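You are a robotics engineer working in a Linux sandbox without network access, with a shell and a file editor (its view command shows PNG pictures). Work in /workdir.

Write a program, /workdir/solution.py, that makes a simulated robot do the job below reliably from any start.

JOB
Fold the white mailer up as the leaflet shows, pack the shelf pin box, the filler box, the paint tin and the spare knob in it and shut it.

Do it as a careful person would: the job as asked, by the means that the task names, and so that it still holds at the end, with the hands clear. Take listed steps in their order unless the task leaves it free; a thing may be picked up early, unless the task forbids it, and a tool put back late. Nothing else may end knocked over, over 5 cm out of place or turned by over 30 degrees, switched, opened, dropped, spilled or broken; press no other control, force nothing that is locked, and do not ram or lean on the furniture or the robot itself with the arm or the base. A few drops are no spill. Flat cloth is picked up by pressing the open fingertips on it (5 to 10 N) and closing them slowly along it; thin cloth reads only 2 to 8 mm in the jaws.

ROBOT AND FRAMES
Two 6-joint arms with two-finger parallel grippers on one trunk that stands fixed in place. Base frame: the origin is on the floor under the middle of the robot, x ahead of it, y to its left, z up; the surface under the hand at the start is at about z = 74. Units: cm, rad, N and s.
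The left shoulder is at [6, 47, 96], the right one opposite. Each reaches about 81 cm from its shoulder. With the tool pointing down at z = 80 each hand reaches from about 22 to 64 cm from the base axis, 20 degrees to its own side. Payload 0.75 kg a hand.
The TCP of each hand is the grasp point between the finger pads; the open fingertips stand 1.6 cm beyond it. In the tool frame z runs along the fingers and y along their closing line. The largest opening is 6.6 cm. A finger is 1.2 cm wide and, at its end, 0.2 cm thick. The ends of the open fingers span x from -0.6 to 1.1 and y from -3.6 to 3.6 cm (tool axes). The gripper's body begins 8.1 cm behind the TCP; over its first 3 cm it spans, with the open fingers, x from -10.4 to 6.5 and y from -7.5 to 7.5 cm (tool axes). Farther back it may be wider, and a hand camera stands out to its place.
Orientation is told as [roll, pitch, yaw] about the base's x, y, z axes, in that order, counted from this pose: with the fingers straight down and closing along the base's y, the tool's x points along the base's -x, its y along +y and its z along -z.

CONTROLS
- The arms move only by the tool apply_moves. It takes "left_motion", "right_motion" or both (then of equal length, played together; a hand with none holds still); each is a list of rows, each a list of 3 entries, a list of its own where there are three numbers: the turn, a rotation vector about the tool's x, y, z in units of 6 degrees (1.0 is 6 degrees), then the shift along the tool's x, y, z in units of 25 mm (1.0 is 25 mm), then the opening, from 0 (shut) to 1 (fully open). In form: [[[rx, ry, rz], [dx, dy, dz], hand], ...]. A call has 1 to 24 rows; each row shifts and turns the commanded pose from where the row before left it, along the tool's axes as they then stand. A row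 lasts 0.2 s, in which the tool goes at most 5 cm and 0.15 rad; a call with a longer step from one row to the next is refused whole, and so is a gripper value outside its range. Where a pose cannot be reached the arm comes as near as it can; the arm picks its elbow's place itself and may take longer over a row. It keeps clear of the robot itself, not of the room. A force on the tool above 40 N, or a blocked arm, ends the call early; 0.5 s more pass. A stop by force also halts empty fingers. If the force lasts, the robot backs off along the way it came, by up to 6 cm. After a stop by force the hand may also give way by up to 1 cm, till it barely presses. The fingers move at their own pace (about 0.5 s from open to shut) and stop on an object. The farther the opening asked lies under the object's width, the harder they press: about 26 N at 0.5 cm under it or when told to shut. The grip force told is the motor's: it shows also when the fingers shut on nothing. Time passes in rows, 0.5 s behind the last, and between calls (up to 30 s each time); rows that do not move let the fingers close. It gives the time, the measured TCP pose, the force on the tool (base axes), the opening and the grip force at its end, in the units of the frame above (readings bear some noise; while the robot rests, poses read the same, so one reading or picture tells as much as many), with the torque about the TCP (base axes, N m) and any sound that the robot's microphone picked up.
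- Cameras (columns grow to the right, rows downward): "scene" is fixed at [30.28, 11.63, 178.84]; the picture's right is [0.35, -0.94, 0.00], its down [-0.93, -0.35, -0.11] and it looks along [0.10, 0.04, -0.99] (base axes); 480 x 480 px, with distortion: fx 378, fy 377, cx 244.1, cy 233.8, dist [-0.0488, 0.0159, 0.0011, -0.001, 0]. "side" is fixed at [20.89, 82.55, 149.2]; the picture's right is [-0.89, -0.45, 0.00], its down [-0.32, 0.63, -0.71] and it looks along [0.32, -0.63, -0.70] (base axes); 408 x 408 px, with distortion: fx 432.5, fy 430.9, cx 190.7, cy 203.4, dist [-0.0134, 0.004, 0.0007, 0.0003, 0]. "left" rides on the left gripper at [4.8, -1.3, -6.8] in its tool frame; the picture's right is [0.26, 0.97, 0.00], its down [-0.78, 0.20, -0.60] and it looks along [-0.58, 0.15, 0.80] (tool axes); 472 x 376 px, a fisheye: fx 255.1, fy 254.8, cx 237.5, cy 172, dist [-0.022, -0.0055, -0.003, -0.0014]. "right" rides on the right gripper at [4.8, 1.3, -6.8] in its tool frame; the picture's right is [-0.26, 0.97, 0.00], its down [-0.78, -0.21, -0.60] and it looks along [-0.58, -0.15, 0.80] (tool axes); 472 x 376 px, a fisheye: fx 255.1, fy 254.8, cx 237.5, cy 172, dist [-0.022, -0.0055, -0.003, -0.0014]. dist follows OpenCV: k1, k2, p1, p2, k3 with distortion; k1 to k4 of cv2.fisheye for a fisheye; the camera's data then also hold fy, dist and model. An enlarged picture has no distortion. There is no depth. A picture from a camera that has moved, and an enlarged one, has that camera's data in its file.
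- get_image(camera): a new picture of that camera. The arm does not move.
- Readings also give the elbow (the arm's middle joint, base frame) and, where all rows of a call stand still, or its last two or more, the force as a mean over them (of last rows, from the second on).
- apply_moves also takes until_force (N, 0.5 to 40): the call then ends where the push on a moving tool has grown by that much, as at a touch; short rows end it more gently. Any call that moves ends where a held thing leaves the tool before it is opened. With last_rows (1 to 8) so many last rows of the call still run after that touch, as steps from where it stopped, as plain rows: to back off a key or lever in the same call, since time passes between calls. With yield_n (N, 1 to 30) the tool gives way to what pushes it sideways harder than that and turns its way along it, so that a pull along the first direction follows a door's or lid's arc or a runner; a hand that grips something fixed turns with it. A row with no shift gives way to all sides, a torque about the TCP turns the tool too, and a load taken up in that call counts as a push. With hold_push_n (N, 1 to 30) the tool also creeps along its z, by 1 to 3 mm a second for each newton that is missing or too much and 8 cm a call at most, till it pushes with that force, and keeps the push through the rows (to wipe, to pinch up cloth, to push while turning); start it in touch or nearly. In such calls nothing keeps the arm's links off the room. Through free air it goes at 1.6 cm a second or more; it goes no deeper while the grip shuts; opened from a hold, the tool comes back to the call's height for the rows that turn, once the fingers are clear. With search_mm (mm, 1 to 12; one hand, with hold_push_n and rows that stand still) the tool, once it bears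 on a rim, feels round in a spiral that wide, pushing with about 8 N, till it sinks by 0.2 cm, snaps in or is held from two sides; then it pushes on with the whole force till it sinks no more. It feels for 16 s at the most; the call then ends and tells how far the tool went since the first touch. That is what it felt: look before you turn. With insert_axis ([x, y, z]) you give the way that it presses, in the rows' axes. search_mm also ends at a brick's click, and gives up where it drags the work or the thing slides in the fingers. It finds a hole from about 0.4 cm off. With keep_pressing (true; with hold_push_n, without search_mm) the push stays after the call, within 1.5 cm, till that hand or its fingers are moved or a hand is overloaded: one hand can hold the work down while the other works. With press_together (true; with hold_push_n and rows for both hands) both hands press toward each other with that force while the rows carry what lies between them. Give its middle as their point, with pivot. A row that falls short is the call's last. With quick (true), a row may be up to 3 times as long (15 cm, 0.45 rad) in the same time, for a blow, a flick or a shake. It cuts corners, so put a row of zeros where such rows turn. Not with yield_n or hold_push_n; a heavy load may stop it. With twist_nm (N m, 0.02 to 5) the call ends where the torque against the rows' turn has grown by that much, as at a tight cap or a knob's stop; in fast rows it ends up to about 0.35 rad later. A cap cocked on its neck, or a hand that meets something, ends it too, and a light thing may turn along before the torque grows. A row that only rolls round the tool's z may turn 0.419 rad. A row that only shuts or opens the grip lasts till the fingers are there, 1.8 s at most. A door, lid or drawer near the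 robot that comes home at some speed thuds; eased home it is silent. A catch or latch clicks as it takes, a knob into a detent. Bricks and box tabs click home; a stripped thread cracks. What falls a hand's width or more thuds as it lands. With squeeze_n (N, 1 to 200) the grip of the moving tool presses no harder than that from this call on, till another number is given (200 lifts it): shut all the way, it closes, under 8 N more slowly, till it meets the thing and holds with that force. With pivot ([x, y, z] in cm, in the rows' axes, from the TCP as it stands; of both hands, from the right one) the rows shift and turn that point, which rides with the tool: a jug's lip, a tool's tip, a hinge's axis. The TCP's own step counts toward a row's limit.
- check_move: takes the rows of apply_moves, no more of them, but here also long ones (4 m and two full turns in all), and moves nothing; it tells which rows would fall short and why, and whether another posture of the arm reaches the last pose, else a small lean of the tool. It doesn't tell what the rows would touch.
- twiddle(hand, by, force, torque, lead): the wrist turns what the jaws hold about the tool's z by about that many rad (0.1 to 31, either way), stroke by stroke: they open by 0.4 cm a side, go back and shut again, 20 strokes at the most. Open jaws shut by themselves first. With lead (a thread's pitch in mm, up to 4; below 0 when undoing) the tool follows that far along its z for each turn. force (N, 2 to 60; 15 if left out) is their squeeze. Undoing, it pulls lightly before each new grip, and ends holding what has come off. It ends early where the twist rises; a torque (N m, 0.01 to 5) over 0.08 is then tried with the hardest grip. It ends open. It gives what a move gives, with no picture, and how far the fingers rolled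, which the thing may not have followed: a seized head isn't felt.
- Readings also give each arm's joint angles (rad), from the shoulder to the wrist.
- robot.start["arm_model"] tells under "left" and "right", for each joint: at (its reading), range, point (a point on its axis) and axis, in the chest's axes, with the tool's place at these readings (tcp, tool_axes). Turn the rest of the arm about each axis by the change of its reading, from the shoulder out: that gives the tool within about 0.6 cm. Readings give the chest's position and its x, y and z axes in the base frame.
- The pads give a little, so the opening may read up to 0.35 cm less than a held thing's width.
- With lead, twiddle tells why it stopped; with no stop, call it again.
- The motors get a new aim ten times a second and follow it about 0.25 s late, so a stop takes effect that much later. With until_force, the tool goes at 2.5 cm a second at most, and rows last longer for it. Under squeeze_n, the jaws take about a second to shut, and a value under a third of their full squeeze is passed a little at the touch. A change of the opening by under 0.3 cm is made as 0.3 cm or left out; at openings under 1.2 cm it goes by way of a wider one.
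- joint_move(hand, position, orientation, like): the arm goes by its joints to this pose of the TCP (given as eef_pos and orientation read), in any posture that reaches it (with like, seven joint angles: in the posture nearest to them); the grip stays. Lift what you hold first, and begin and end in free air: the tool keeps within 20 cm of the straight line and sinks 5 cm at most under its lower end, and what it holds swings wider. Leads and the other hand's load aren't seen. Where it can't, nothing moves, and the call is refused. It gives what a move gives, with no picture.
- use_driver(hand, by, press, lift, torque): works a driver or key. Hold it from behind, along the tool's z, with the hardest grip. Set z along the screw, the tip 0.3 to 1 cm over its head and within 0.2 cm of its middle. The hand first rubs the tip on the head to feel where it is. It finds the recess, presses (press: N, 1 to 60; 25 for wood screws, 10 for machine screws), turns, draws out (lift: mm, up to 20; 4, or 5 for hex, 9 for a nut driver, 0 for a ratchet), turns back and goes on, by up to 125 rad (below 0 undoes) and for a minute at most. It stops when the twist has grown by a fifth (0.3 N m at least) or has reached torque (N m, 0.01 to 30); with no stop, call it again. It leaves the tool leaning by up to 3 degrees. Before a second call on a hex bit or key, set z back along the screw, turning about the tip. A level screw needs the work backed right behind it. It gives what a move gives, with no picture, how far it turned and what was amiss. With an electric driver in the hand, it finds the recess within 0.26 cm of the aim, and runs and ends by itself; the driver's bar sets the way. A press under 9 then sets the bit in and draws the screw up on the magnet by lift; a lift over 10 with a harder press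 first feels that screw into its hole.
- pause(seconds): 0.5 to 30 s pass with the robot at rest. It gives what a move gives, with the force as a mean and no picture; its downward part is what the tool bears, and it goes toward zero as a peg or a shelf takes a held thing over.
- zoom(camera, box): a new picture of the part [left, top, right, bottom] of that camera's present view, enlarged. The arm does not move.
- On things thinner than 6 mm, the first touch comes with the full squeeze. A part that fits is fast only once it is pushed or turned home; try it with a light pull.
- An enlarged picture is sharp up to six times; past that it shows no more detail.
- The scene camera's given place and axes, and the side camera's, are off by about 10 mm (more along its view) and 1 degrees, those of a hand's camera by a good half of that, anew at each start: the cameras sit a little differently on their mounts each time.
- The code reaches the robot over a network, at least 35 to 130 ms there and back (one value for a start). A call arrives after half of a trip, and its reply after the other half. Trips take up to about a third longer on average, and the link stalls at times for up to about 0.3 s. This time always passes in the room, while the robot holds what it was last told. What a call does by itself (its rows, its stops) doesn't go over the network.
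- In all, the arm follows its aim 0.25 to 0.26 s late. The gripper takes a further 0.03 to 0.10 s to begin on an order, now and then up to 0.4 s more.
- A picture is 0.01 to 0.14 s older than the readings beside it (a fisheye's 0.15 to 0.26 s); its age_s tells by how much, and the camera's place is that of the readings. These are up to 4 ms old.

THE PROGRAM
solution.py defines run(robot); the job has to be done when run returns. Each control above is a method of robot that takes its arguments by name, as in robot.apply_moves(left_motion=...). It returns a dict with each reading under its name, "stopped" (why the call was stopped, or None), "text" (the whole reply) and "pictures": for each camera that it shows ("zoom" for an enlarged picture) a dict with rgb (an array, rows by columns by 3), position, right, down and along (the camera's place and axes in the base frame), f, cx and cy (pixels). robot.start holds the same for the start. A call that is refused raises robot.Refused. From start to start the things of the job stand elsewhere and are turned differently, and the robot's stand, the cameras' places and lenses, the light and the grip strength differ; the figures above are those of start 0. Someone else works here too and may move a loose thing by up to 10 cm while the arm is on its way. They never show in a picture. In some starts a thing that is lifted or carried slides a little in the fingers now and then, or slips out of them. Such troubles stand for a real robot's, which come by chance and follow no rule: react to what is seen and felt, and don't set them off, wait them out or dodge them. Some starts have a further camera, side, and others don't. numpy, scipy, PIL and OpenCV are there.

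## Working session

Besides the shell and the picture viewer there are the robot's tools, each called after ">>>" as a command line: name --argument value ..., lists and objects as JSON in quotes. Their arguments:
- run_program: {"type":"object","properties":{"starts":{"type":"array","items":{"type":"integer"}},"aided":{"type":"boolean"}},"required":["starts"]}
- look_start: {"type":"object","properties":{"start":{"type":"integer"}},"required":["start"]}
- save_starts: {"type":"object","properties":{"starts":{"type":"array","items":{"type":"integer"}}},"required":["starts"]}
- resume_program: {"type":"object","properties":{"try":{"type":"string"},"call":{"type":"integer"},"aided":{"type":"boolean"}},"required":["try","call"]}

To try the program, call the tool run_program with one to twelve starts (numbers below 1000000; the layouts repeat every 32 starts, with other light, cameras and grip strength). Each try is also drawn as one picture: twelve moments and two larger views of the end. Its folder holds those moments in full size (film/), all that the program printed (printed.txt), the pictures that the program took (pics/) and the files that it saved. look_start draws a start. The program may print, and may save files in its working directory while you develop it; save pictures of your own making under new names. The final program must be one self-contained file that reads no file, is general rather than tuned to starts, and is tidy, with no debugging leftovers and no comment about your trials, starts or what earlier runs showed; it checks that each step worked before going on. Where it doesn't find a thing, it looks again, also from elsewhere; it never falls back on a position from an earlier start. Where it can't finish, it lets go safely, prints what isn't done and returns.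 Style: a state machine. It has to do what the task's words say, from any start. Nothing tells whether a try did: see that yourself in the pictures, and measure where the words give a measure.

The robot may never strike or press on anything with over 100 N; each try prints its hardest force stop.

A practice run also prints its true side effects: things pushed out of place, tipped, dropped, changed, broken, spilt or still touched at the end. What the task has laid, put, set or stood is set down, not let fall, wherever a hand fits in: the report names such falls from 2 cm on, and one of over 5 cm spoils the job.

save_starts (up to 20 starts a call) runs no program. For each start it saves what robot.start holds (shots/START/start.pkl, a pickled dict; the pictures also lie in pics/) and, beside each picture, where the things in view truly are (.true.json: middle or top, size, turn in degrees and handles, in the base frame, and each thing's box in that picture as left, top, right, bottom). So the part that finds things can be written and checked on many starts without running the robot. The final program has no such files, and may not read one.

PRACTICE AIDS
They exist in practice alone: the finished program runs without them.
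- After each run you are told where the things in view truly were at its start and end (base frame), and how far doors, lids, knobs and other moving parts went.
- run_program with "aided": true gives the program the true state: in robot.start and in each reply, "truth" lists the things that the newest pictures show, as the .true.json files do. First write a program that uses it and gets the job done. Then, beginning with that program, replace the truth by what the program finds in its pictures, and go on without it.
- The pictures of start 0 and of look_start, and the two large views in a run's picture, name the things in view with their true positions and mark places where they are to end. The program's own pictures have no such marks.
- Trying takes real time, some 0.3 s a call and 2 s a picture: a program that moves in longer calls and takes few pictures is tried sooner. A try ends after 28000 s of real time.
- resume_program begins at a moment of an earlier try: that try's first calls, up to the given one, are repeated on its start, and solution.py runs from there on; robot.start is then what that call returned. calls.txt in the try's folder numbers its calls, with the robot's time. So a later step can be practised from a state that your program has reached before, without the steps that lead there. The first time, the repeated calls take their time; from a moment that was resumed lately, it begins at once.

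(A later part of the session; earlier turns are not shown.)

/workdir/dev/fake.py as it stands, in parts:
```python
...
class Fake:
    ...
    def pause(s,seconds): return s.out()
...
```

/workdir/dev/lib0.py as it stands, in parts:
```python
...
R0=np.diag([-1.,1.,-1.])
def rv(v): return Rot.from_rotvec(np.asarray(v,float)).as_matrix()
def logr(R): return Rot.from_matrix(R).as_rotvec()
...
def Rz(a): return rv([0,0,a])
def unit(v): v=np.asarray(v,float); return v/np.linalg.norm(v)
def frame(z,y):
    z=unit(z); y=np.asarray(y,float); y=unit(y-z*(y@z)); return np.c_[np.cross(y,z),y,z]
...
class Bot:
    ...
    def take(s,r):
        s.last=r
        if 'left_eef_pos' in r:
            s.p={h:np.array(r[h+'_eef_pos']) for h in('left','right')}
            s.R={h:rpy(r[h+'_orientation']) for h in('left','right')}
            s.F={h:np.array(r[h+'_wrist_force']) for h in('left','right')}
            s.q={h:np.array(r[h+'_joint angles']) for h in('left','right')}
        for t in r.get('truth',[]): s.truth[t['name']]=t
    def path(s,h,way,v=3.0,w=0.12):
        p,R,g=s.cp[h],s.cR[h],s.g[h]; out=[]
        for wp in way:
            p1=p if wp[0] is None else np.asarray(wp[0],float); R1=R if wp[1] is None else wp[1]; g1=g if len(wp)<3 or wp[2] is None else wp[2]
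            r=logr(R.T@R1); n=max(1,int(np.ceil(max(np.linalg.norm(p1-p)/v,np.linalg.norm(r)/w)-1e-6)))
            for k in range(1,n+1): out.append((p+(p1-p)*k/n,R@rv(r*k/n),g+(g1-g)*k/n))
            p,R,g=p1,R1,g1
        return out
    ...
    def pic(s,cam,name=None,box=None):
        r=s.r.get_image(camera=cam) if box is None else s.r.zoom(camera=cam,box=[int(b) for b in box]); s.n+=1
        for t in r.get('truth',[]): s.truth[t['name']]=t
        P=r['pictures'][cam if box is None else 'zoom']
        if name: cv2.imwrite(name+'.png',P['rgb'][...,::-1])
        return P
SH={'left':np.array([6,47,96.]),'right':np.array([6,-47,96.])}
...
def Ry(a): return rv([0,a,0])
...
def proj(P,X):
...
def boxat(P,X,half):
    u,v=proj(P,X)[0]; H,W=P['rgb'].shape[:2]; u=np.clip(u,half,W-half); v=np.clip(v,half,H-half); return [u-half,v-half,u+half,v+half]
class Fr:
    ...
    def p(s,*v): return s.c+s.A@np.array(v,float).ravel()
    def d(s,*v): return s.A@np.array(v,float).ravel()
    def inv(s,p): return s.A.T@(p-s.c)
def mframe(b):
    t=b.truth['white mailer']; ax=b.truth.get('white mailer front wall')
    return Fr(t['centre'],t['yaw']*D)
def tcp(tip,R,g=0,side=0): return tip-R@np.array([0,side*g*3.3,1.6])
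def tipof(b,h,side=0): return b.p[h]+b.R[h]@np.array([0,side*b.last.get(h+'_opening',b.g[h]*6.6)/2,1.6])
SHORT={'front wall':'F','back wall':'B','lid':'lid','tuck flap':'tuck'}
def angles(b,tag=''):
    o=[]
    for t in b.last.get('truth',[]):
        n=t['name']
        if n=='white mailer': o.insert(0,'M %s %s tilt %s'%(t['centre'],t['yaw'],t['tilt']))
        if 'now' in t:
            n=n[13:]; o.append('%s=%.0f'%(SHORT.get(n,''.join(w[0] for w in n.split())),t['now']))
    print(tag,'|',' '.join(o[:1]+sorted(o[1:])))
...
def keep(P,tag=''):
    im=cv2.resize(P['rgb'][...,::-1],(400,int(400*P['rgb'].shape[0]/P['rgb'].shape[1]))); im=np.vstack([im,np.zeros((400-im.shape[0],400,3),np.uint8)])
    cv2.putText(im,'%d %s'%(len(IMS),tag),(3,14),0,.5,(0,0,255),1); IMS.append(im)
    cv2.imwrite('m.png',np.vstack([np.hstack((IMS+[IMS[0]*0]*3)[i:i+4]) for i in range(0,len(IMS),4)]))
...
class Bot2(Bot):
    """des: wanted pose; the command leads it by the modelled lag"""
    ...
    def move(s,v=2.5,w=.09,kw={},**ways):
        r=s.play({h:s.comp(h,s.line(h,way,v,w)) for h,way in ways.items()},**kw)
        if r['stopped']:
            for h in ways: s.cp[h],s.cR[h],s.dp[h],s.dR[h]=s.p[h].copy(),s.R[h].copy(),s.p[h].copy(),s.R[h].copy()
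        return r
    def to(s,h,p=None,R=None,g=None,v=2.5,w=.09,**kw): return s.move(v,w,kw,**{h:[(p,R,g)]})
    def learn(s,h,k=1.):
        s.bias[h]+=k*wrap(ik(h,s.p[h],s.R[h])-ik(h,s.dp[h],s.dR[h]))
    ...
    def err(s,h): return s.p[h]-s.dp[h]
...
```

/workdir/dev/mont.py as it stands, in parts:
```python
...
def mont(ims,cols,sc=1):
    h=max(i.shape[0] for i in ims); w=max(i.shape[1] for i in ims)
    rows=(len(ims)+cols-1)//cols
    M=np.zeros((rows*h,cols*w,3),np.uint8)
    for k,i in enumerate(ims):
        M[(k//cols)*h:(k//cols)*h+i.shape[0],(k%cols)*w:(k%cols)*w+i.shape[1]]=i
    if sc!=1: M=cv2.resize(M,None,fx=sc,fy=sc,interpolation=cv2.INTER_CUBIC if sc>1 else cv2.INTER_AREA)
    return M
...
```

View /workdir/tmp/a.png

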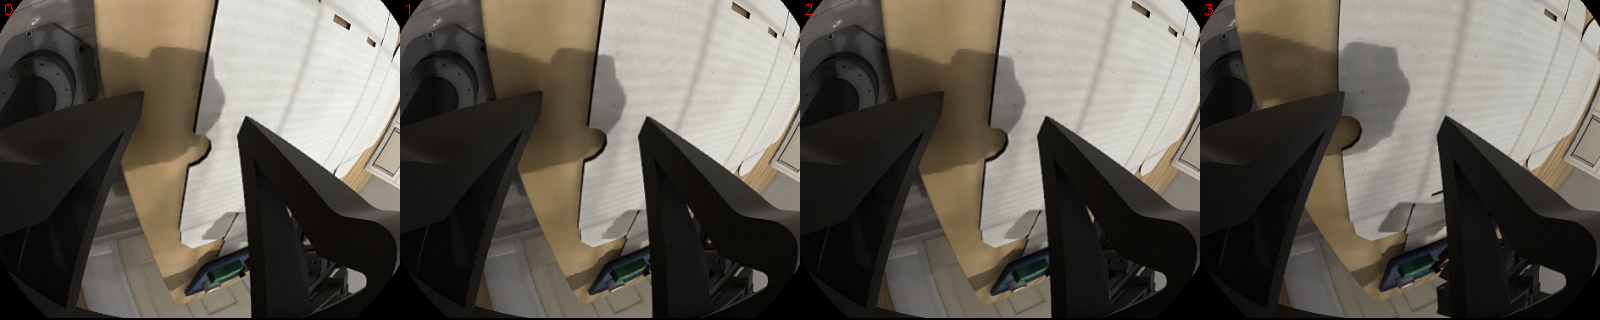

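```bash
cd /workdir; cat > dev/e1.py <<'E'
def run(robot):
    b=Bot2(robot); S=robot.start['pictures']; M=mframe(b)
    H=M.p(5.5,3,0.3); d=unit((H-SH['right'])*[1,1,0]); z=d*np.sin(.6)+[0,0,-np.cos(.6)]
    Rr=frame(z,np.cross([0,0,1],d))
    a=25*D; Rl=frame(M.d(0,np.sin(a),-np.cos(a)),M.d(0,1,0)); sd=-1
    g=1
    b.init(); b.move(right=[(tcp(H+[0,0,14],Rr),Rr)],left=[(tcp(M.p(-4,-10.2,15),Rl,g,sd),Rl)])
    b.to('right',tcp(H+[0,0,2],Rr),Rr,0); b.learn('right')
    b.to('right',tcp(H+[0,0,.3],Rr),v=.5); b.push['right']=np.array([0,0,-3.]); b.to('right')
    b.to('right',tcp(H+[-4.5,0,.3],Rr),v=1);b.to('right',b.p['right']-[0,0,.2]); angles(b); M=mframe(b)
    def T(y,z): return tcp(M.p(-4,y,z),Rl,g,sd)
    b.to('left',T(-12.4,1.5),Rl,g); b.learn('left')
    b.move(v=.7,left=[(T(-12.4,-.8),None),(T(-10,-.8),None)]); print(b.err('left'),b.F['left']); angles(b)
    keep(b.pic('left'))
    def arc(t,r=4.3): return T(-5.4-r*np.cos(t*D)-.3*np.sin(t*D),.15+r*np.sin(t*D)-.3*np.cos(t*D))
    t0=0
    for t in (20,45,70,90,110,130,150):
        b.move(v=.7,left=[(arc(u),None) for u in range(t0,t+1,5)]); print(t,b.err('left'),b.F['left'],end=' '); angles(b)
        keep(b.pic('left'),str(t))
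        t0=max(-5,t-80)
        b.move(v=.7,left=[(arc(u),None) for u in range(t,t0-1,-5)]); angles(b,'   back')
    b.take(robot.pause(seconds=10)); angles(b)
E
cat dev/lib0.py dev/e1.py > solution.py; python3 dev/fake.py 16 | grep FAKE
```

```text
FAKE ok 25 calls 57.400000000000276
```

>>> run_program --starts '[16]' --aided true

```text
start 16: the program ran to its end; ended at 79 s after 33 calls; force stops 0; side effects: spares is still touched; picture: runs/013_start16/film.png
truly, at the start (base frame, cm): white mailer middle [39.1, 18.8, 74.1], turned -100.0 degrees; shelf pin box middle [37.2, -7.9, 75.4], turned -5.0 degrees; white mailer inside top [39.5, 18.8, 74.3], turned -100.0 degrees; filler box middle [44.7, -9.9, 75.3], turned 78.0 degrees; paint tin middle [35.8, -17.4, 75.5], turned -9.0 degrees; spare knob middle [43.1, -19.0, 75.5], turned -9.0 degrees; shallow blue tray middle [40.2, -13.2, 74.7], turned -9.0 degrees; white mailer right front ear middle [29.3, 9.5, 74.1], turned to -0.0 degrees (shut 90.0, open 0.0); white mailer right outer wall middle [37.2, 7.2, 74.1], turned to -0.0 degrees (shut 90.0, open 0.0); white mailer front wall middle [30.9, 20.2, 74.1], turned to 0.0 degrees (shut 90.0, open 0.0); white mailer right wall top middle [36.6, 4.0, 74.1], turned to 0.0 degrees (shut 90.0, open 0.0); white mailer right inner wall middle [36.1, 0.9, 74.1], turned to 0.0 degrees (shut 90.0, open 0.0); white mailer right back ear middle [45.4, 6.8, 74.1], turned to 0.0 degrees (shut 90.0, open 0.0); white mailer back wall middle [47.3, 17.4, 74.1], turned to -0.0 degrees (shut 90.0, open 0.0); white mailer left front ear middle [32.8, 30.9, 74.1], turned to -0.0 degrees (shut 90.0, open 0.0); white mailer left outer wall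 middle [41.0, 30.4, 74.1], turned to -0.0 degrees (shut 90.0, open 0.0)
truly, at the end (base frame, cm): white mailer middle [36.8, 18.8, 74.1], turned -99.0 degrees; shelf pin box middle [37.1, -8.0, 75.4], turned -4.0 degrees; white mailer inside top [37.2, 18.7, 74.3], turned -99.0 degrees; filler box middle [44.6, -9.9, 75.3], turned 79.0 degrees; paint tin middle [35.7, -17.5, 75.5], turned -8.0 degrees; spare knob middle [43.1, -19.0, 75.5], turned -8.0 degrees; white mailer right outer wall middle [35.0, 7.1, 74.2], turned to 0.0 degrees (shut 90.0, open 0.0); white mailer right wall top middle [34.5, 3.9, 74.2], turned to 0.0 degrees (shut 90.0, open 0.0); white mailer right back ear middle [43.2, 6.8, 74.2], turned to 0.0 degrees (shut 90.0, open 0.0); white mailer right front ear middle [27.1, 9.3, 74.2], turned to 0.0 degrees (shut 90.0, open 0.0); white mailer back wall middle [45.1, 17.5, 74.1], turned to -0.0 degrees (shut 90.0, open 0.0); white mailer front wall middle [28.7, 20.0, 74.2], turned to 0.0 degrees (shut 90.0, open 0.0); white mailer right inner wall middle [34.0, 0.8, 74.2], turned to 0.0 degrees (shut 90.0, open 0.0); white mailer left front ear middle [30.4, 30.7, 74.2], turned to 0.0 degrees (shut 90.0, open 0.0); white mailer left outer wall middle [38.6, 30.4, 74.1], turned to -0.0 degrees (shut 90.0, open 0.0); white mailer right lid wing middle [51.6, 6.5, 74.2], turned to 0.0 degrees (shut 90.0, open 0.0)
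truly, parts that move: white mailer right front ear turns from 90 (shut) to 0 (open) degrees: -0 at the start, -0 to -0 on the way, 0 at the end; white mailer right outer wall turns from 90 (shut) to 0 (open) degrees: -0 at the start, -0 to -0 on the way, 0 at the end; white mailer front wall turns from 90 (shut) to 0 (open) degrees: 0 at the start, 0 to 0 on the way, 0 at the end; white mailer right wall top turns from 90 (shut) to 0 (open) degrees: 0 at the start, 0 to 0 on the way, 0 at the end; white mailer right inner wall turns from 90 (shut) to 0 (open) degrees: 0 at the start, 0 to 0 on the way, 0 at the end; white mailer right back ear turns from 90 (shut) to 0 (open) degrees: 0 at the start, 0 to 0 on the way, 0 at the end; white mailer back wall turns from 90 (shut) to 0 (open) degrees: -0 at the start, -0 to -0 on the way, -0 at the end; white mailer left front ear turns from 90 (shut) to 0 (open) degrees: -0 at the start, -0 to -0 on the way, 0 at the end
 | M [36.8, 18.8, 74.1] -99.0 tilt 0 B=-0 F=0 lid=0 low=-0 rbe=0 rfe=0 riw=0 rlw=0 row=0 rwt=0
[-1.99  0.34  3.96] [ 0.7 -0.6  2.5]
 | M [36.8, 18.8, 74.1] -99.0 tilt 0 B=-0 F=0 lfe=0 low=-0 rbe=0 rfe=0 riw=0 rlw=0 row=0 rwt=0
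20 [-1.84  0.41  3.75] [-1.9 -0.5 -5.7]  | M [36.8, 18.8, 74.1] -99.0 tilt 0 B=-0 F=0 lfe=0 low=-0 rbe=0 rfe=0 riw=0 rlw=0 row=0 rwt=0
   back | M [36.8, 18.8, 74.1] -99.0 tilt 0 B=-0 F=0 lfe=0 low=-0 rbe=0 rfe=0 riw=0 rlw=0 row=0 rwt=0
45 [-1.66  0.33  3.84] [-0.3 -0.5 -5.1]  | M [36.8, 18.8, 74.1] -99.0 tilt 0 B=-0 F=0 lfe=0 low=-0 rbe=0 rfe=0 riw=0 rlw=0 row=0 rwt=0
   back | M [36.8, 18.8, 74.1] -99.0 tilt 0 B=-0 F=0 lfe=0 low=-0 rbe=0 rfe=0 riw=0 rlw=0 row=0 rwt=0
70 [-1.47  0.46  3.85] [-0.8  0.1 -4.8]  | M [36.8, 18.8, 74.1] -99.0 tilt 0 B=-0 F=0 lfe=0 low=-0 rbe=0 rfe=0 riw=0 rlw=0 row=0 rwt=0
   back | M [36.8, 18.8, 74.1] -99.0 tilt 0 B=-0 F=0 lfe=0 low=-0 rbe=0 rfe=0 riw=0 rlw=0 row=0 rwt=0
90 [-1.5   0.62  3.77] [-5.1  4.5  0.7]  | M [36.8, 18.8, 74.1] -99.0 tilt 0 B=-0 F=0 lfe=0 low=-0 rbe=0 rfe=0 riw=0 rlw=0 row=0 rwt=0
   back | M [36.8, 18.8, 74.1] -99.0 tilt 0 B=-0 F=0 lfe=0 low=-0 rbe=0 rfe=0 riw=0 rlw=0 row=0 rwt=0
110 [-1.53  0.63  3.71] [-4.4  3.6  1.3]  | M [36.8, 18.8, 74.1] -99.0 tilt 0 B=-0 F=0 lfe=0 low=-0 rbe=0 rfe=0 riw=0 rlw=0 row=0 rwt=0
   back | M [36.8, 18.8, 74.1] -99.0 tilt 0 B=-0 F=0 lfe=0 low=-0 rbe=0 rfe=0 riw=0 rlw=0 row=0 rwt=0
130 [-1.45  0.62  3.62] [-4.8  4.   1.5]  | M [36.8, 18.8, 74.1] -99.0 tilt 0 B=-0 F=0 lfe=0 low=-0 lwt=0 rbe=0 rfe=0 riw=0 row=0 rwt=0
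   back | M [36.8, 18.8, 74.1] -99.0 tilt 0 B=-0 F=0 lfe=0 low=-0 rbe=0 rfe=0 riw=0 rlw=0 row=0 rwt=0
150 [-1.62  0.73  3.54] [-3.9  4.7  4.1]  | M [36.8, 18.8, 74.1] -99.0 tilt 0 B=-0 F=0 lfe=0 low=-0 lwt=0 rbe=0 rfe=0 riw=0 row=0 rwt=0
   back | M [36.8, 18.8, 74.1] -99.0 tilt 0 B=-0 F=0 lfe=0 low=-0 rbe=0 rfe=0 riw=0 rlw=0 row=0 rwt=0
 | M [36.8, 18.8, 74.1] -99.0 tilt 0 B=-0 F=0 lfe=0 low=-0 rbe=0 rfe=0 riw=0 rlw=0 row=0 rwt=0
```

```bash
cd /workdir; cat > dev/e1.py <<'E'
def run(robot):
    b=Bot2(robot); S=robot.start['pictures']; M=mframe(b); out=[]
    b.init(); b.move(right=[([25,-35,105],R0)],left=[([22,62,105],R0)])
    for X,hf in (((0,7),110),((-12,-3),50),((12,-3),50),((-7,17),50),((7,17),50),((0,0),50)):
        out.append(b.pic('scene',None,boxat(S['scene'],M.p(*X,0),hf)))
    pickle.dump((out,b.truth),open('log.pkl','wb'))
    # self-collision map
    for h,sg in(('left',1),):
      for tilt in (0,25,45):
        for yaw in (0,90):
          line=''
          for y in (0,15,30):
            lo,hi=12.,45.
            for it in range(5):
                x=(lo+hi)/2; R=Ry(-tilt*D)@Rz(yaw*D)@R0; p=tcp(np.array([x,y,74.]),R)
                P1=np.array([40,y,90.]); rows=[]; cp,cR=b.cp[h],b.cR[h]
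                for pp in (P1,p+[0,0,16],p):
                    rows.append([list(logr(cR.T@R)/6/D),list(cR.T@(pp-cp)/2.5),1]); cp,cR=pp,R
                t=robot.check_move(left_motion=rows)['text']
                if 'short' in t: lo=x; tt=t
                else: hi=x
            line+=' y%d:x>%.0f'%(y,hi)
          print(tilt,yaw,line)
    print(tt)
E
cat dev/lib0.py dev/e1.py > solution.py
```

```text
(no output)
```

>>> run_program --starts '[29]' --aided true

```text
start 29: the program ran to its end; ended at 19 s after 99 calls; force stops 0; side effects: none; picture: runs/014_start29/film.png
truly, at the start (base frame, cm): white mailer middle [46.4, 25.6, 74.1], turned -66.0 degrees; shelf pin box middle [46.0, -19.1, 75.4], turned 152.0 degrees; white mailer inside top [46.8, 25.8, 74.3], turned -66.0 degrees; filler box middle [39.9, -14.3, 75.3], turned -125.0 degrees; paint tin middle [51.1, -10.9, 75.5], turned 148.0 degrees; spare knob middle [44.9, -6.6, 75.5], turned 148.0 degrees; white mailer front wall middle [38.9, 22.2, 74.1], turned to 0.0 degrees (shut 90.0, open 0.0); white mailer right front ear middle [43.4, 12.3, 74.1], turned to -0.0 degrees (shut 90.0, open 0.0); white mailer right outer wall middle [51.3, 14.9, 74.1], turned to -0.0 degrees (shut 90.0, open 0.0); white mailer left front ear middle [34.5, 32.1, 74.1], turned to -0.0 degrees (shut 90.0, open 0.0); white mailer right wall top middle [52.6, 11.9, 74.1], turned to 0.0 degrees (shut 90.0, open 0.0); white mailer left outer wall middle [41.6, 36.3, 74.1], turned to -0.0 degrees (shut 90.0, open 0.0); white mailer back wall middle [54.0, 29.0, 74.1], turned to -0.0 degrees (shut 90.0, open 0.0); white mailer right inner wall middle [53.9, 9.0, 74.1], turned to 0.0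 degrees (shut 90.0, open 0.0); white mailer right back ear middle [58.3, 19.1, 74.1], turned to 0.0 degrees (shut 90.0, open 0.0); shallow blue tray middle [45.4, -13.0, 74.7], turned 148.0 degrees
truly, at the end (base frame, cm): white mailer middle [46.4, 25.6, 74.1], turned -66.0 degrees; shelf pin box middle [46.0, -19.1, 75.4], turned 152.0 degrees; white mailer inside top [46.8, 25.8, 74.3], turned -66.0 degrees; filler box middle [39.9, -14.3, 75.3], turned -125.0 degrees; paint tin middle [51.1, -10.9, 75.5], turned 148.0 degrees; spare knob middle [44.9, -6.6, 75.5], turned 148.0 degrees; white mailer left inner wall middle [38.9, 42.1, 74.1], turned to 0.0 degrees (shut 90.0, open 0.0); white mailer left wall top middle [40.2, 39.2, 74.1], turned to 0.0 degrees (shut 90.0, open 0.0); shallow blue tray middle [45.4, -13.0, 74.7], turned 148.0 degrees; white mailer left outer wall middle [41.6, 36.3, 74.1], turned to -0.0 degrees (shut 90.0, open 0.0); white mailer left front ear middle [34.5, 32.1, 74.1], turned to -0.0 degrees (shut 90.0, open 0.0)
truly, parts that move: white mailer front wall turns from 90 (shut) to 0 (open) degrees: 0 at the start, 0 to 0 on the way, 0 at the end; white mailer right front ear turns from 90 (shut) to 0 (open) degrees: -0 at the start, -0 to -0 on the way, -0 at the end; white mailer right outer wall turns from 90 (shut) to 0 (open) degrees: -0 at the start, -0 to -0 on the way, -0 at the end; white mailer left front ear turns from 90 (shut) to 0 (open) degrees: -0 at the start, -0 to -0 on the way, -0 at the end; white mailer right wall top turns from 90 (shut) to 0 (open) degrees: 0 at the start, 0 to 0 on the way, 0 at the end; white mailer left outer wall turns from 90 (shut) to 0 (open) degrees: -0 at the start, -0 to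 -0 on the way, -0 at the end; white mailer back wall turns from 90 (shut) to 0 (open) degrees: -0 at the start, -0 to -0 on the way, -0 at the end; white mailer right inner wall turns from 90 (shut) to 0 (open) degrees: 0 at the start, 0 to 0 on the way, 0 at the end
0 0  y0:x>24 y15:x>24 y30:x>24
0 90  y0:x>25 y15:x>25 y30:x>25
25 0  y0:x>28 y15:x>28 y30:x>28
25 90  y0:x>35 y15:x>40 y30:x>44
45 0  y0:x>33 y15:x>33 y30:x>34
45 90  y0:x>45 y15:x>45 y30:x>45
left hand would fall short: row 1, 2, 3 (row 1: joint 6 at its end (1 is at the shoulder); short by 3.1 cm and 0.14 rad; another posture of the arm reaches the last pose)
```

```bash
cd /workdir
cat > /tmp/k.py <<'E'
import pickle,numpy as np,sys,cv2
sys.path.insert(0,'dev')
from lib0 import *
out,T=pickle.load(open('runs/014_start29/log.pkl','rb'))
M=Fr(T['white mailer']['centre'],-66*D)
s=30; xs=np.arange(-24,24,1/s); ys=np.arange(30,-14,-1/s); X,Y=np.meshgrid(xs,ys)
W=M.c+np.stack([X,Y,0*X+.28],-1).reshape(-1,3)@M.A.T
img=None
for P in out:
    uv=proj(P,W).astype(np.float32).reshape(*X.shape,2)
    im=cv2.remap(P['rgb'],uv[...,0],uv[...,1],cv2.INTER_CUBIC); ok=(uv>3).all(-1)&(uv<476).all(-1)
    img=im if img is None else np.where(ok[...,None],im,img)
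cv2.imwrite('tmp/rect.png',img[...,::-1]); print(out[0]['position'])
E
python3 /tmp/k.py
```

```text
[ 49.59  19.   180.5 ]
```

View /workdir/tmp/rect.png

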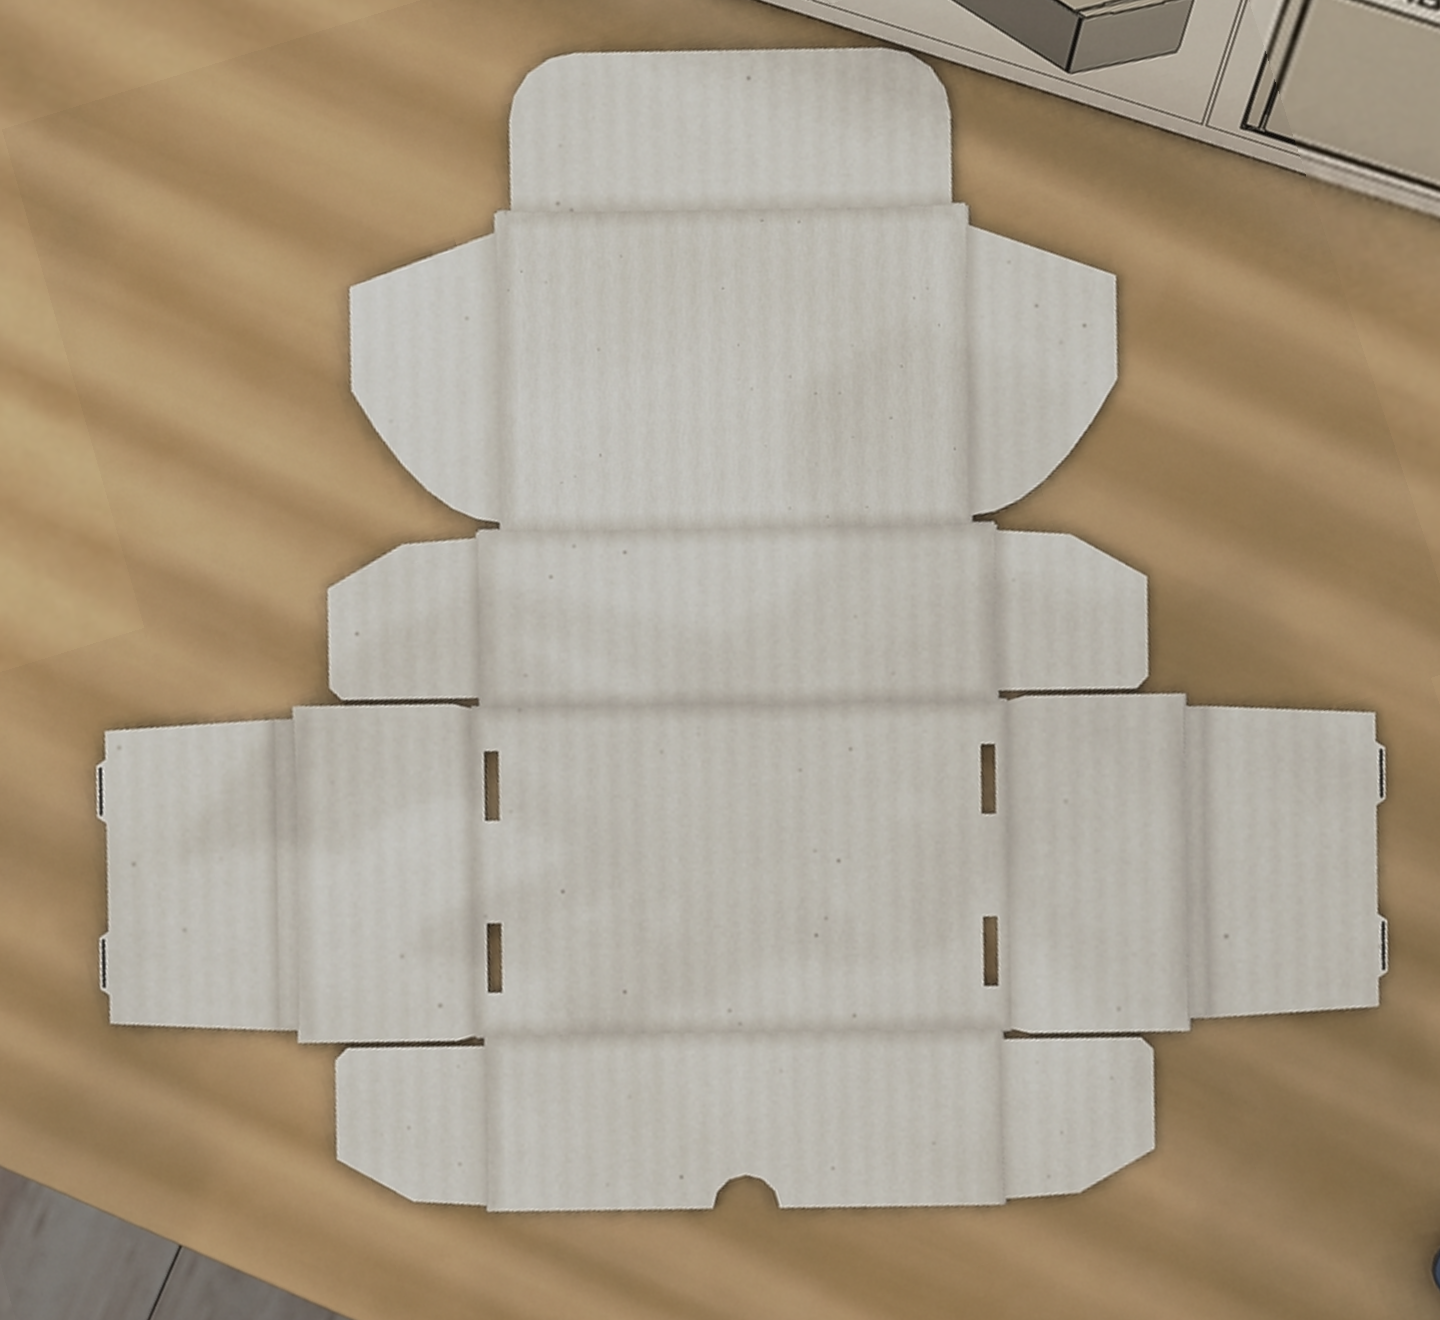

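```bash
cd /workdir; cat > /tmp/k.py <<'E'
import numpy as np,cv2
im=cv2.imread('tmp/rect.png').astype(float)
c=np.array([741.5,868.5]); a=np.radians(.8); 
def T(p):
    d=(np.array(p)-c)/30.25; d=d*[1,-1]; return np.array([d[0]*np.cos(a)+d[1]*np.sin(a),-d[0]*np.sin(a)+d[1]*np.cos(a)])
pr=[((575,53),(880,48)),((545,62),(915,56)),((520,86),(941,80)),((510,115),(950,108)),((510,211),(952,204)),((495,212),(968,204)),((495,233),(968,226)),((349,287),(1116,275)),((351,391),(1117,378)),((378,433),(1090,420)),((410,472),(1060,460)),((440,499),(1030,489)),((472,517),(998,508)),((499,522),(972,515)),((477,531),(996,522)),((477,538),(997,531)),((402,545),(1071,535)),((327,589),(1147,576)),((329,688),(1148,677)),((341,699),(1137,688)),((478,698),(999,690)),((293,707),(1185,694)),((293,719),(1186,706)),((105,731),(1375,713)),((97,766),(1384,748)),((98,818),(1385,799)),((110,1023),(1379,1005)),((298,1030),(1190,1018)),((298,1043),(1190,1030)),((347,1048),(1143,1038)),((336,1059),(1154,1049)),((337,1159),(1155,1148)),((414,1202),(1081,1192)),((487,1205),(1006,1199)),((487,1211),(1006,1203)),((713,1208),(779,1207)),((746,1176),(746,1176)),((485,752),(995,744)),((499,820),(981,813))]
for l,r in pr: L,R=T(l),T(r); print('(%.2f,%.2f) d(%.2f,%.2f)'%((R[0]-L[0])/2,(R[1]+L[1])/2,(R[0]+L[0])/2,(R[1]-L[1])/2),end='  ')
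E
python3 /tmp/k.py; python3 - <<'E'
import cv2,pickle,sys,numpy as np
sys.path.insert(0,'/workdir/dev'); from mont import mont
ims=[]
for s in range(8):
    i=cv2.imread(f'/workdir/shots/{s}/pics/000_left.png'); ims.append(i)
cv2.imwrite('/workdir/tmp/a.png',mont(ims,4))
for s in range(0,32,4):
    d=pickle.load(open(f'/workdir/shots/{s}/start.pkl','rb')); print(s,[(c,p['rgb'].shape,p['f'],p['cx'],p['cy'],p['position'].round(0)) for c,p in d['pictures'].items() if c!='right'])
E
```

```text
(5.04,27.05) d(-0.09,0.01)  (6.12,26.76) d(-0.01,0.01)  (6.96,25.97) d(-0.00,0.00)  (7.27,25.03) d(-0.03,0.01)  (7.31,21.85) d(-0.04,0.01)  (7.82,21.84) d(-0.03,0.02)  (7.82,21.13) d(-0.04,0.01)  (12.68,19.42) d(-0.03,0.02)  (12.66,16.00) d(-0.02,0.04)  (11.77,14.61) d(-0.04,0.05)  (10.75,13.31) d(-0.03,0.05)  (9.75,12.38) d(-0.04,0.03)  (8.70,11.77) d(-0.05,0.03)  (7.82,11.57) d(-0.04,0.01)  (8.58,11.31) d(-0.01,0.03)  (8.60,11.04) d(0.01,-0.00)  (11.06,10.86) d(-0.01,0.01)  (13.56,9.46) d(-0.02,0.03)  (13.54,6.15) d(-0.01,-0.01)  (13.16,5.79) d(-0.00,-0.00)  (8.61,5.77) d(-0.02,0.01)  (14.75,5.55) d(-0.01,0.01)  (14.76,5.16) d(0.01,0.01)  (20.99,4.84) d(0.02,0.00)  (21.27,3.69) d(0.02,0.00)  (21.28,1.98) d(0.03,0.02)  (20.98,-4.81) d(0.03,0.00)  (14.75,-5.14) d(0.01,-0.01)  (14.75,-5.55) d(0.01,0.01)  (13.16,-5.77) d(0.04,-0.02)  (13.52,-6.13) d(0.03,-0.02)  (13.52,-9.42) d(0.02,-0.01)  (11.03,-10.86) d(0.05,0.01)  (8.58,-11.03) d(0.01,-0.02)  (8.58,-11.19) d(0.01,0.01)  (1.09,-11.21) d(-0.01,0.00)  (0.00,-10.17) d(0.01,0.00)  (8.43,3.98) d(0.01,0.01)  (7.97,1.72) d(-0.03,0.00)  0 [('scene', (480, 480, 3), 378.0, 244.1, 233.8, array([ 30.,  12., 179.])), ('left', (376, 472, 3), 255.1, 237.5, 172.0, array([ 40.,  23., 104.])), ('side', (408, 408, 3), 432.5, 190.7, 203.4, array([ 21.,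  83., 149.]))]
4 [('scene', (480, 480, 3), 427.7, 244.1, 233.8, array([ 60.,   4., 182.])), ('left', (376, 472, 3), 255.1, 237.5, 172.0, array([ 32.,  19., 104.])), ('side', (408, 408, 3), 567.7, 190.7, 203.4, array([-36., 101., 208.]))]
8 [('scene', (480, 480, 3), 401.1, 244.1, 233.8, array([ 33.,   7., 179.])), ('left', (376, 472, 3), 255.1, 237.5, 172.0, array([ 36.,  31., 111.])), ('side', (408, 408, 3), 456.8, 190.7, 203.4, array([  3.,  79., 138.]))]
12 [('scene', (480, 480, 3), 619.7, 244.1, 233.8, array([-22., 111., 205.])), ('left', (376, 472, 3), 255.1, 237.5, 172.0, array([ 36.,  20., 105.])), ('side', (408, 408, 3), 328.8, 190.7, 203.4, array([  5.,  64., 153.]))]
16 [('scene', (480, 480, 3), 374.0, 244.1, 233.8, array([ 17.,  31., 169.])), ('left', (376, 472, 3), 255.1, 237.5, 172.0, array([ 28.,  11., 108.])), ('side', (408, 408, 3), 567.7, 190.7, 203.4, array([-43.,  93., 196.]))]
20 [('scene', (480, 480, 3), 398.0, 244.1, 233.8, array([ 22., -87., 166.])), ('left', (376, 472, 3), 255.1, 237.5, 172.0, array([ 27.,  15., 112.])), ('side', (408, 408, 3), 348.3, 190.7, 203.4, array([ 67.,  63., 166.]))]
24 [('scene', (480, 480, 3), 411.8, 244.1, 233.8, array([ 33.,  30., 176.])), ('left', (376, 472, 3), 255.1, 237.5, 172.0, array([ 27.,  15., 111.])), ('side', (408, 408, 3), 567.7, 190.7, 203.4, array([  5., 131., 197.]))]
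28 [('scene', (480, 480, 3), 355.1, 244.1, 233.8, array([ 20.,  52., 175.])), ('left', (376, 472, 3), 255.1, 237.5, 172.0, array([ 30.,  28., 107.])), ('side', (408, 408, 3), 476.2, 190.7, 203.4, array([-18., 112., 156.]))]
```

View /workdir/tmp/a.png

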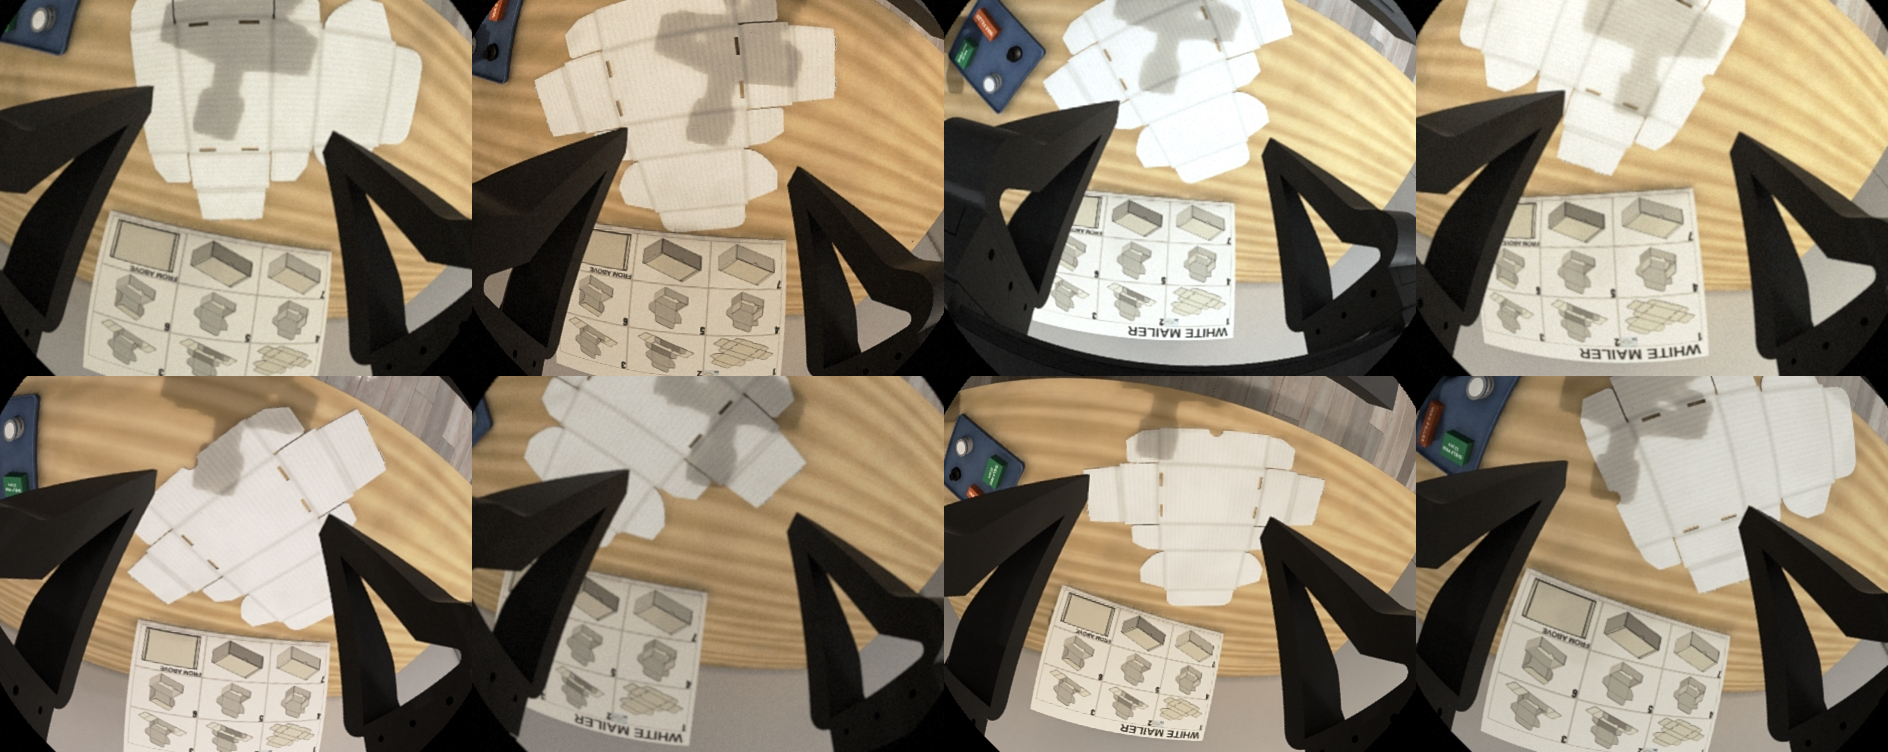

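```bash
cd /workdir; cat > dev/e1.py <<'E'
def run(robot):
    b=Bot2(robot); M=mframe(b); h='left'
    b.init()
    for al in (4,8,12,0):
        M=mframe(b); a=al*D; R=frame(M.d(0,np.sin(a),-np.cos(a)),M.d(0,1,0)); sd=-1; x=-3.5
        b.push[h]=np.zeros(3)
        b.to(h,tcp(M.p(x,-11.9,8),R,1,sd),R,1); b.to(h,tcp(M.p(x,-11.9,1.2),R,1,sd)); b.learn(h)
        for zz in np.arange(.6,-1,-.15):
            b.to(h,tcp(M.p(x,-11.9,zz),R,1,sd),v=.5)
            if b.err(h)[2]>.22: break
        print('al',al,'touch',M.inv(tipof(b,h,sd)),b.F[h]); keep(b.pic(h))
        c0=b.dp[h].copy()
        for g in (.8,.65,.5):
            p=c0-M.d(0,1,0)*max(0,(1-g)*3.3-.8)
            b.move(left=[(p,None,g),(None,None,g)],v=.3); print('  g',g,b.last['left_opening'],b.last['left_grasp_force'],M.inv(tipof(b,h,sd)),b.F[h],end=' '); angles(b)
        keep(b.pic(h))
        M=mframe(b); C=M.p(x,-5.4,.15); p0=b.dp[h].copy()
        for t0,t1 in((0,15),(15,30)):
            way=[]
            for t in range(t0+3,t1+1,3):
                T=rv(M.d(-1,0,0)*t*D); g=.5-.2*t/30; way.append((C+T@(p0-C-M.d(0,1,0)*(.5-g)*3.3),T@R,g))
            b.move(left=way); print('  t',t1,b.last['left_opening'],b.last['left_grasp_force'],b.err(h),b.F[h],end=' '); angles(b); keep(b.pic(h))
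        b.to(h,b.dp[h]+[0,0,.6],None,.6); b.to(h,b.dp[h]+[0,0,6]); angles(b,'  after')
E
python3 - <<'E'
s=open('/workdir/dev/lib0.py').read()
s=s.replace("o.append('%s=%.0f'%(SHORT.get(n,''.join(w[0] for w in n.split())),t['now']))","o+=['%s=%.0f'%(SHORT.get(n,''.join(w[0] for w in n.split())),t['now'])]*(abs(t['now'])>.9)")
open('/workdir/dev/lib0.py','w').write(s)
E
cat dev/lib0.py dev/e1.py > solution.py; python3 dev/fake.py 29 | grep FAKE
```

```text
FAKE ok 82 calls 35.79999999999997
```

>>> run_program --starts '[29]' --aided true

```text
start 29: the program ran to its end; ended at 83 s after 82 calls; force stops 0; side effects: none; picture: runs/015_start29/film.png
truly, at the start (base frame, cm): white mailer middle [46.4, 25.6, 74.1], turned -66.0 degrees; shelf pin box middle [46.0, -19.1, 75.4], turned 152.0 degrees; white mailer inside top [46.8, 25.8, 74.3], turned -66.0 degrees; filler box middle [39.9, -14.3, 75.3], turned -125.0 degrees; paint tin middle [51.1, -10.9, 75.5], turned 148.0 degrees; spare knob middle [44.9, -6.6, 75.5], turned 148.0 degrees; white mailer front wall middle [38.9, 22.2, 74.1], turned to 0.0 degrees (shut 90.0, open 0.0); white mailer right front ear middle [43.4, 12.3, 74.1], turned to -0.0 degrees (shut 90.0, open 0.0); white mailer right outer wall middle [51.3, 14.9, 74.1], turned to -0.0 degrees (shut 90.0, open 0.0); white mailer left front ear middle [34.5, 32.1, 74.1], turned to -0.0 degrees (shut 90.0, open 0.0); white mailer right wall top middle [52.6, 11.9, 74.1], turned to 0.0 degrees (shut 90.0, open 0.0); white mailer left outer wall middle [41.6, 36.3, 74.1], turned to -0.0 degrees (shut 90.0, open 0.0); white mailer back wall middle [54.0, 29.0, 74.1], turned to -0.0 degrees (shut 90.0, open 0.0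); white mailer right inner wall middle [53.9, 9.0, 74.1], turned to 0.0 degrees (shut 90.0, open 0.0); white mailer right back ear middle [58.3, 19.1, 74.1], turned to 0.0 degrees (shut 90.0, open 0.0); shallow blue tray middle [45.4, -13.0, 74.7], turned 148.0 degrees
truly, at the end (base frame, cm): white mailer middle [46.8, 25.3, 74.2], turned -64.0 degrees; shelf pin box middle [46.0, -19.1, 75.4], turned 152.0 degrees; white mailer inside top [47.1, 25.5, 74.3], turned -64.0 degrees; filler box middle [39.9, -14.3, 75.3], turned -125.0 degrees; paint tin middle [51.1, -10.9, 75.5], turned 148.0 degrees; spare knob middle [44.9, -6.6, 75.5], turned 148.0 degrees; white mailer front wall middle [39.4, 21.6, 74.1], turned to 0.0 degrees (shut 90.0, open 0.0); white mailer left front ear middle [34.6, 31.4, 74.2], turned to 0.1 degrees (shut 90.0, open 0.0); white mailer left outer wall middle [41.5, 35.8, 74.2], turned to 0.0 degrees (shut 90.0, open 0.0); white mailer left wall top middle [40.1, 38.7, 74.2], turned to 0.0 degrees (shut 90.0, open 0.0); white mailer right front ear middle [44.3, 12.0, 74.2], turned to 0.2 degrees (shut 90.0, open 0.0); white mailer back wall middle [54.2, 29.0, 74.2], turned to -0.0 degrees (shut 90.0, open 0.0); white mailer left inner wall middle [38.7, 41.6, 74.2], turned to 0.0 degrees (shut 90.0, open 0.0); white mailer right outer wall middle [52.0, 14.8, 74.2], turned to 0.0 degrees (shut 90.0, open 0.0); white mailer left back ear middle [49.2, 38.7, 74.2], turned to 0.0 degrees (shut 90.0, open 0.0); white mailer right wall top middle [53.4, 11.9, 74.2], turned to 0.0 degrees (shut 90.0, open 0.0)
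truly, parts that move: white mailer front wall turns from 90 (shut) to 0 (open) degrees: 0 at the start, 0 to 0 on the way, 0 at the end; white mailer right front ear turns from 90 (shut) to 0 (open) degrees: -0 at the start, -0 to 0.2 on the way, 0.2 at the end; white mailer right outer wall turns from 90 (shut) to 0 (open) degrees: -0 at the start, -0 to 0.1 on the way, 0 at the end; white mailer left front ear turns from 90 (shut) to 0 (open) degrees: -0 at the start, -0 to 0.1 on the way, 0.1 at the end; white mailer right wall top turns from 90 (shut) to 0 (open) degrees: 0 at the start, 0 to 0 on the way, 0 at the end; white mailer left outer wall turns from 90 (shut) to 0 (open) degrees: -0 at the start, -0 to -0 on the way, 0 at the end; white mailer back wall turns from 90 (shut) to 0 (open) degrees: -0 at the start, -0 to -0 on the way, -0 at the end; white mailer right inner wall turns from 90 (shut) to 0 (open) degrees: 0 at the start, 0 to 0 on the way, 0 at the end
al 4 touch [ -3.82 -11.88  -0.07] [-9.9  6.4 16.8]
  g 0.8 5.57 6.8 [ -3.61 -11.1   -0.02] [-3.   2.9 16. ]  | M [46.6, 25.4, 74.2] -65.0 tilt 0
  g 0.65 4.31 0.6 [ -3.17 -10.89   0.02] [ 4.  -2.3  0.8]  | M [46.9, 25.4, 74.2] -65.0 tilt 0
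  g 0.5 3.46 3.2 [ -3.07 -10.66   0.08] [ 6.4 -2.5  1.9]  | M [47.1, 25.6, 74.2] -65.0 tilt 0
  t 15 2.63 0.1 [ 0.03 -0.09 -0.18] [-6.1  2.2  2.1]  | M [46.9, 25.5, 74.2] -64.0 tilt 0
  t 30 1.94 0.0 [ 0.02 -0.   -0.15] [-7.6  2.5  2.5]  | M [46.9, 25.5, 74.2] -64.0 tilt 0
  after | M [46.9, 25.5, 74.2] -64.0 tilt 0
al 8 touch [ -3.47 -11.96  -0.08] [ 0.2  0.5 17.5]
  g 0.8 5.37 1.7 [ -3.43 -11.75  -0.07] [-6.2  2.1 14.4]  | M [46.9, 25.5, 74.2] -64.0 tilt 0
  g 0.65 4.35 2.2 [ -3.38 -11.44  -0.05] [ 0.3 -1.3  2.7]  | M [46.9, 25.5, 74.2] -64.0 tilt 0
  g 0.5 3.25 0.1 [ -3.25 -10.87  -0.02] [ 7.1 -4.4 -2.2]  | M [47.2, 25.6, 74.2] -65.0 tilt 0
  t 15 2.65 0.0 [ 0.    0.14 -0.05] [-6.1  3.8  3. ]  | M [47.2, 25.6, 74.2] -65.0 tilt 0
  t 30 1.95 0.1 [ 0.    0.18 -0.05] [-7.4  3.1  1.6]  | M [47.2, 25.6, 74.2] -65.0 tilt 0
  after | M [47.2, 25.6, 74.2] -65.0 tilt 0
al 12 touch [ -3.76 -12.04  -0.01] [-3.3  3.6 13.2]
  g 0.8 5.33 1.2 [ -3.68 -11.66   0.  ] [-5.4  1.7 12.5]  | M [47.2, 25.6, 74.2] -65.0 tilt 0
  g 0.65 4.33 0.3 [ -3.5  -11.22   0.07] [ 2.1 -2.5 -3.5]  | M [47.2, 25.6, 74.2] -64.0 tilt 0
  g 0.5 3.34 0.0 [ -3.43 -11.01   0.14] [ 5.9 -4.4 -4.1]  | M [47.6, 25.8, 74.2] -65.0 tilt 0
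  t 15 2.74 0.1 [0.1  0.04 0.03] [-6.3  4.2  3.2]  | M [47.6, 25.8, 74.2] -65.0 tilt 0
  t 30 1.95 0.1 [0.1  0.05 0.01] [-6.1  3.   0.5]  | M [47.6, 25.8, 74.2] -65.0 tilt 0
  after | M [47.6, 25.8, 74.2] -65.0 tilt 0
al 0 touch [ -3.66 -11.99   0.34] [-5.7  5.4 14.4]
  g 0.8 5.25 0.1 [ -3.58 -11.02   0.27] [-1.   2.9 11.3]  | M [47.4, 25.7, 74.2] -64.0 tilt 0
  g 0.65 4.29 0.4 [ -3.3  -10.82   0.3 ] [ 4.2 -1.2 -2. ]  | M [47.2, 25.5, 74.2] -64.0 tilt 0
  g 0.5 3.33 0.8 [ -3.34 -10.63   0.28] [ 7.1 -3.9 -0.8]  | M [47.0, 25.4, 74.2] -64.0 tilt 0
  t 15 2.65 0.1 [ 0.03 -0.02 -0.06] [-6.7  3.3  2.4]  | M [46.8, 25.3, 74.2] -64.0 tilt 0
  t 30 1.95 0.1 [ 0.12 -0.02 -0.01] [-8.   2.9  3.2]  | M [46.8, 25.3, 74.2] -64.0 tilt 0
  after | M [46.8, 25.3, 74.2] -64.0 tilt 0
```

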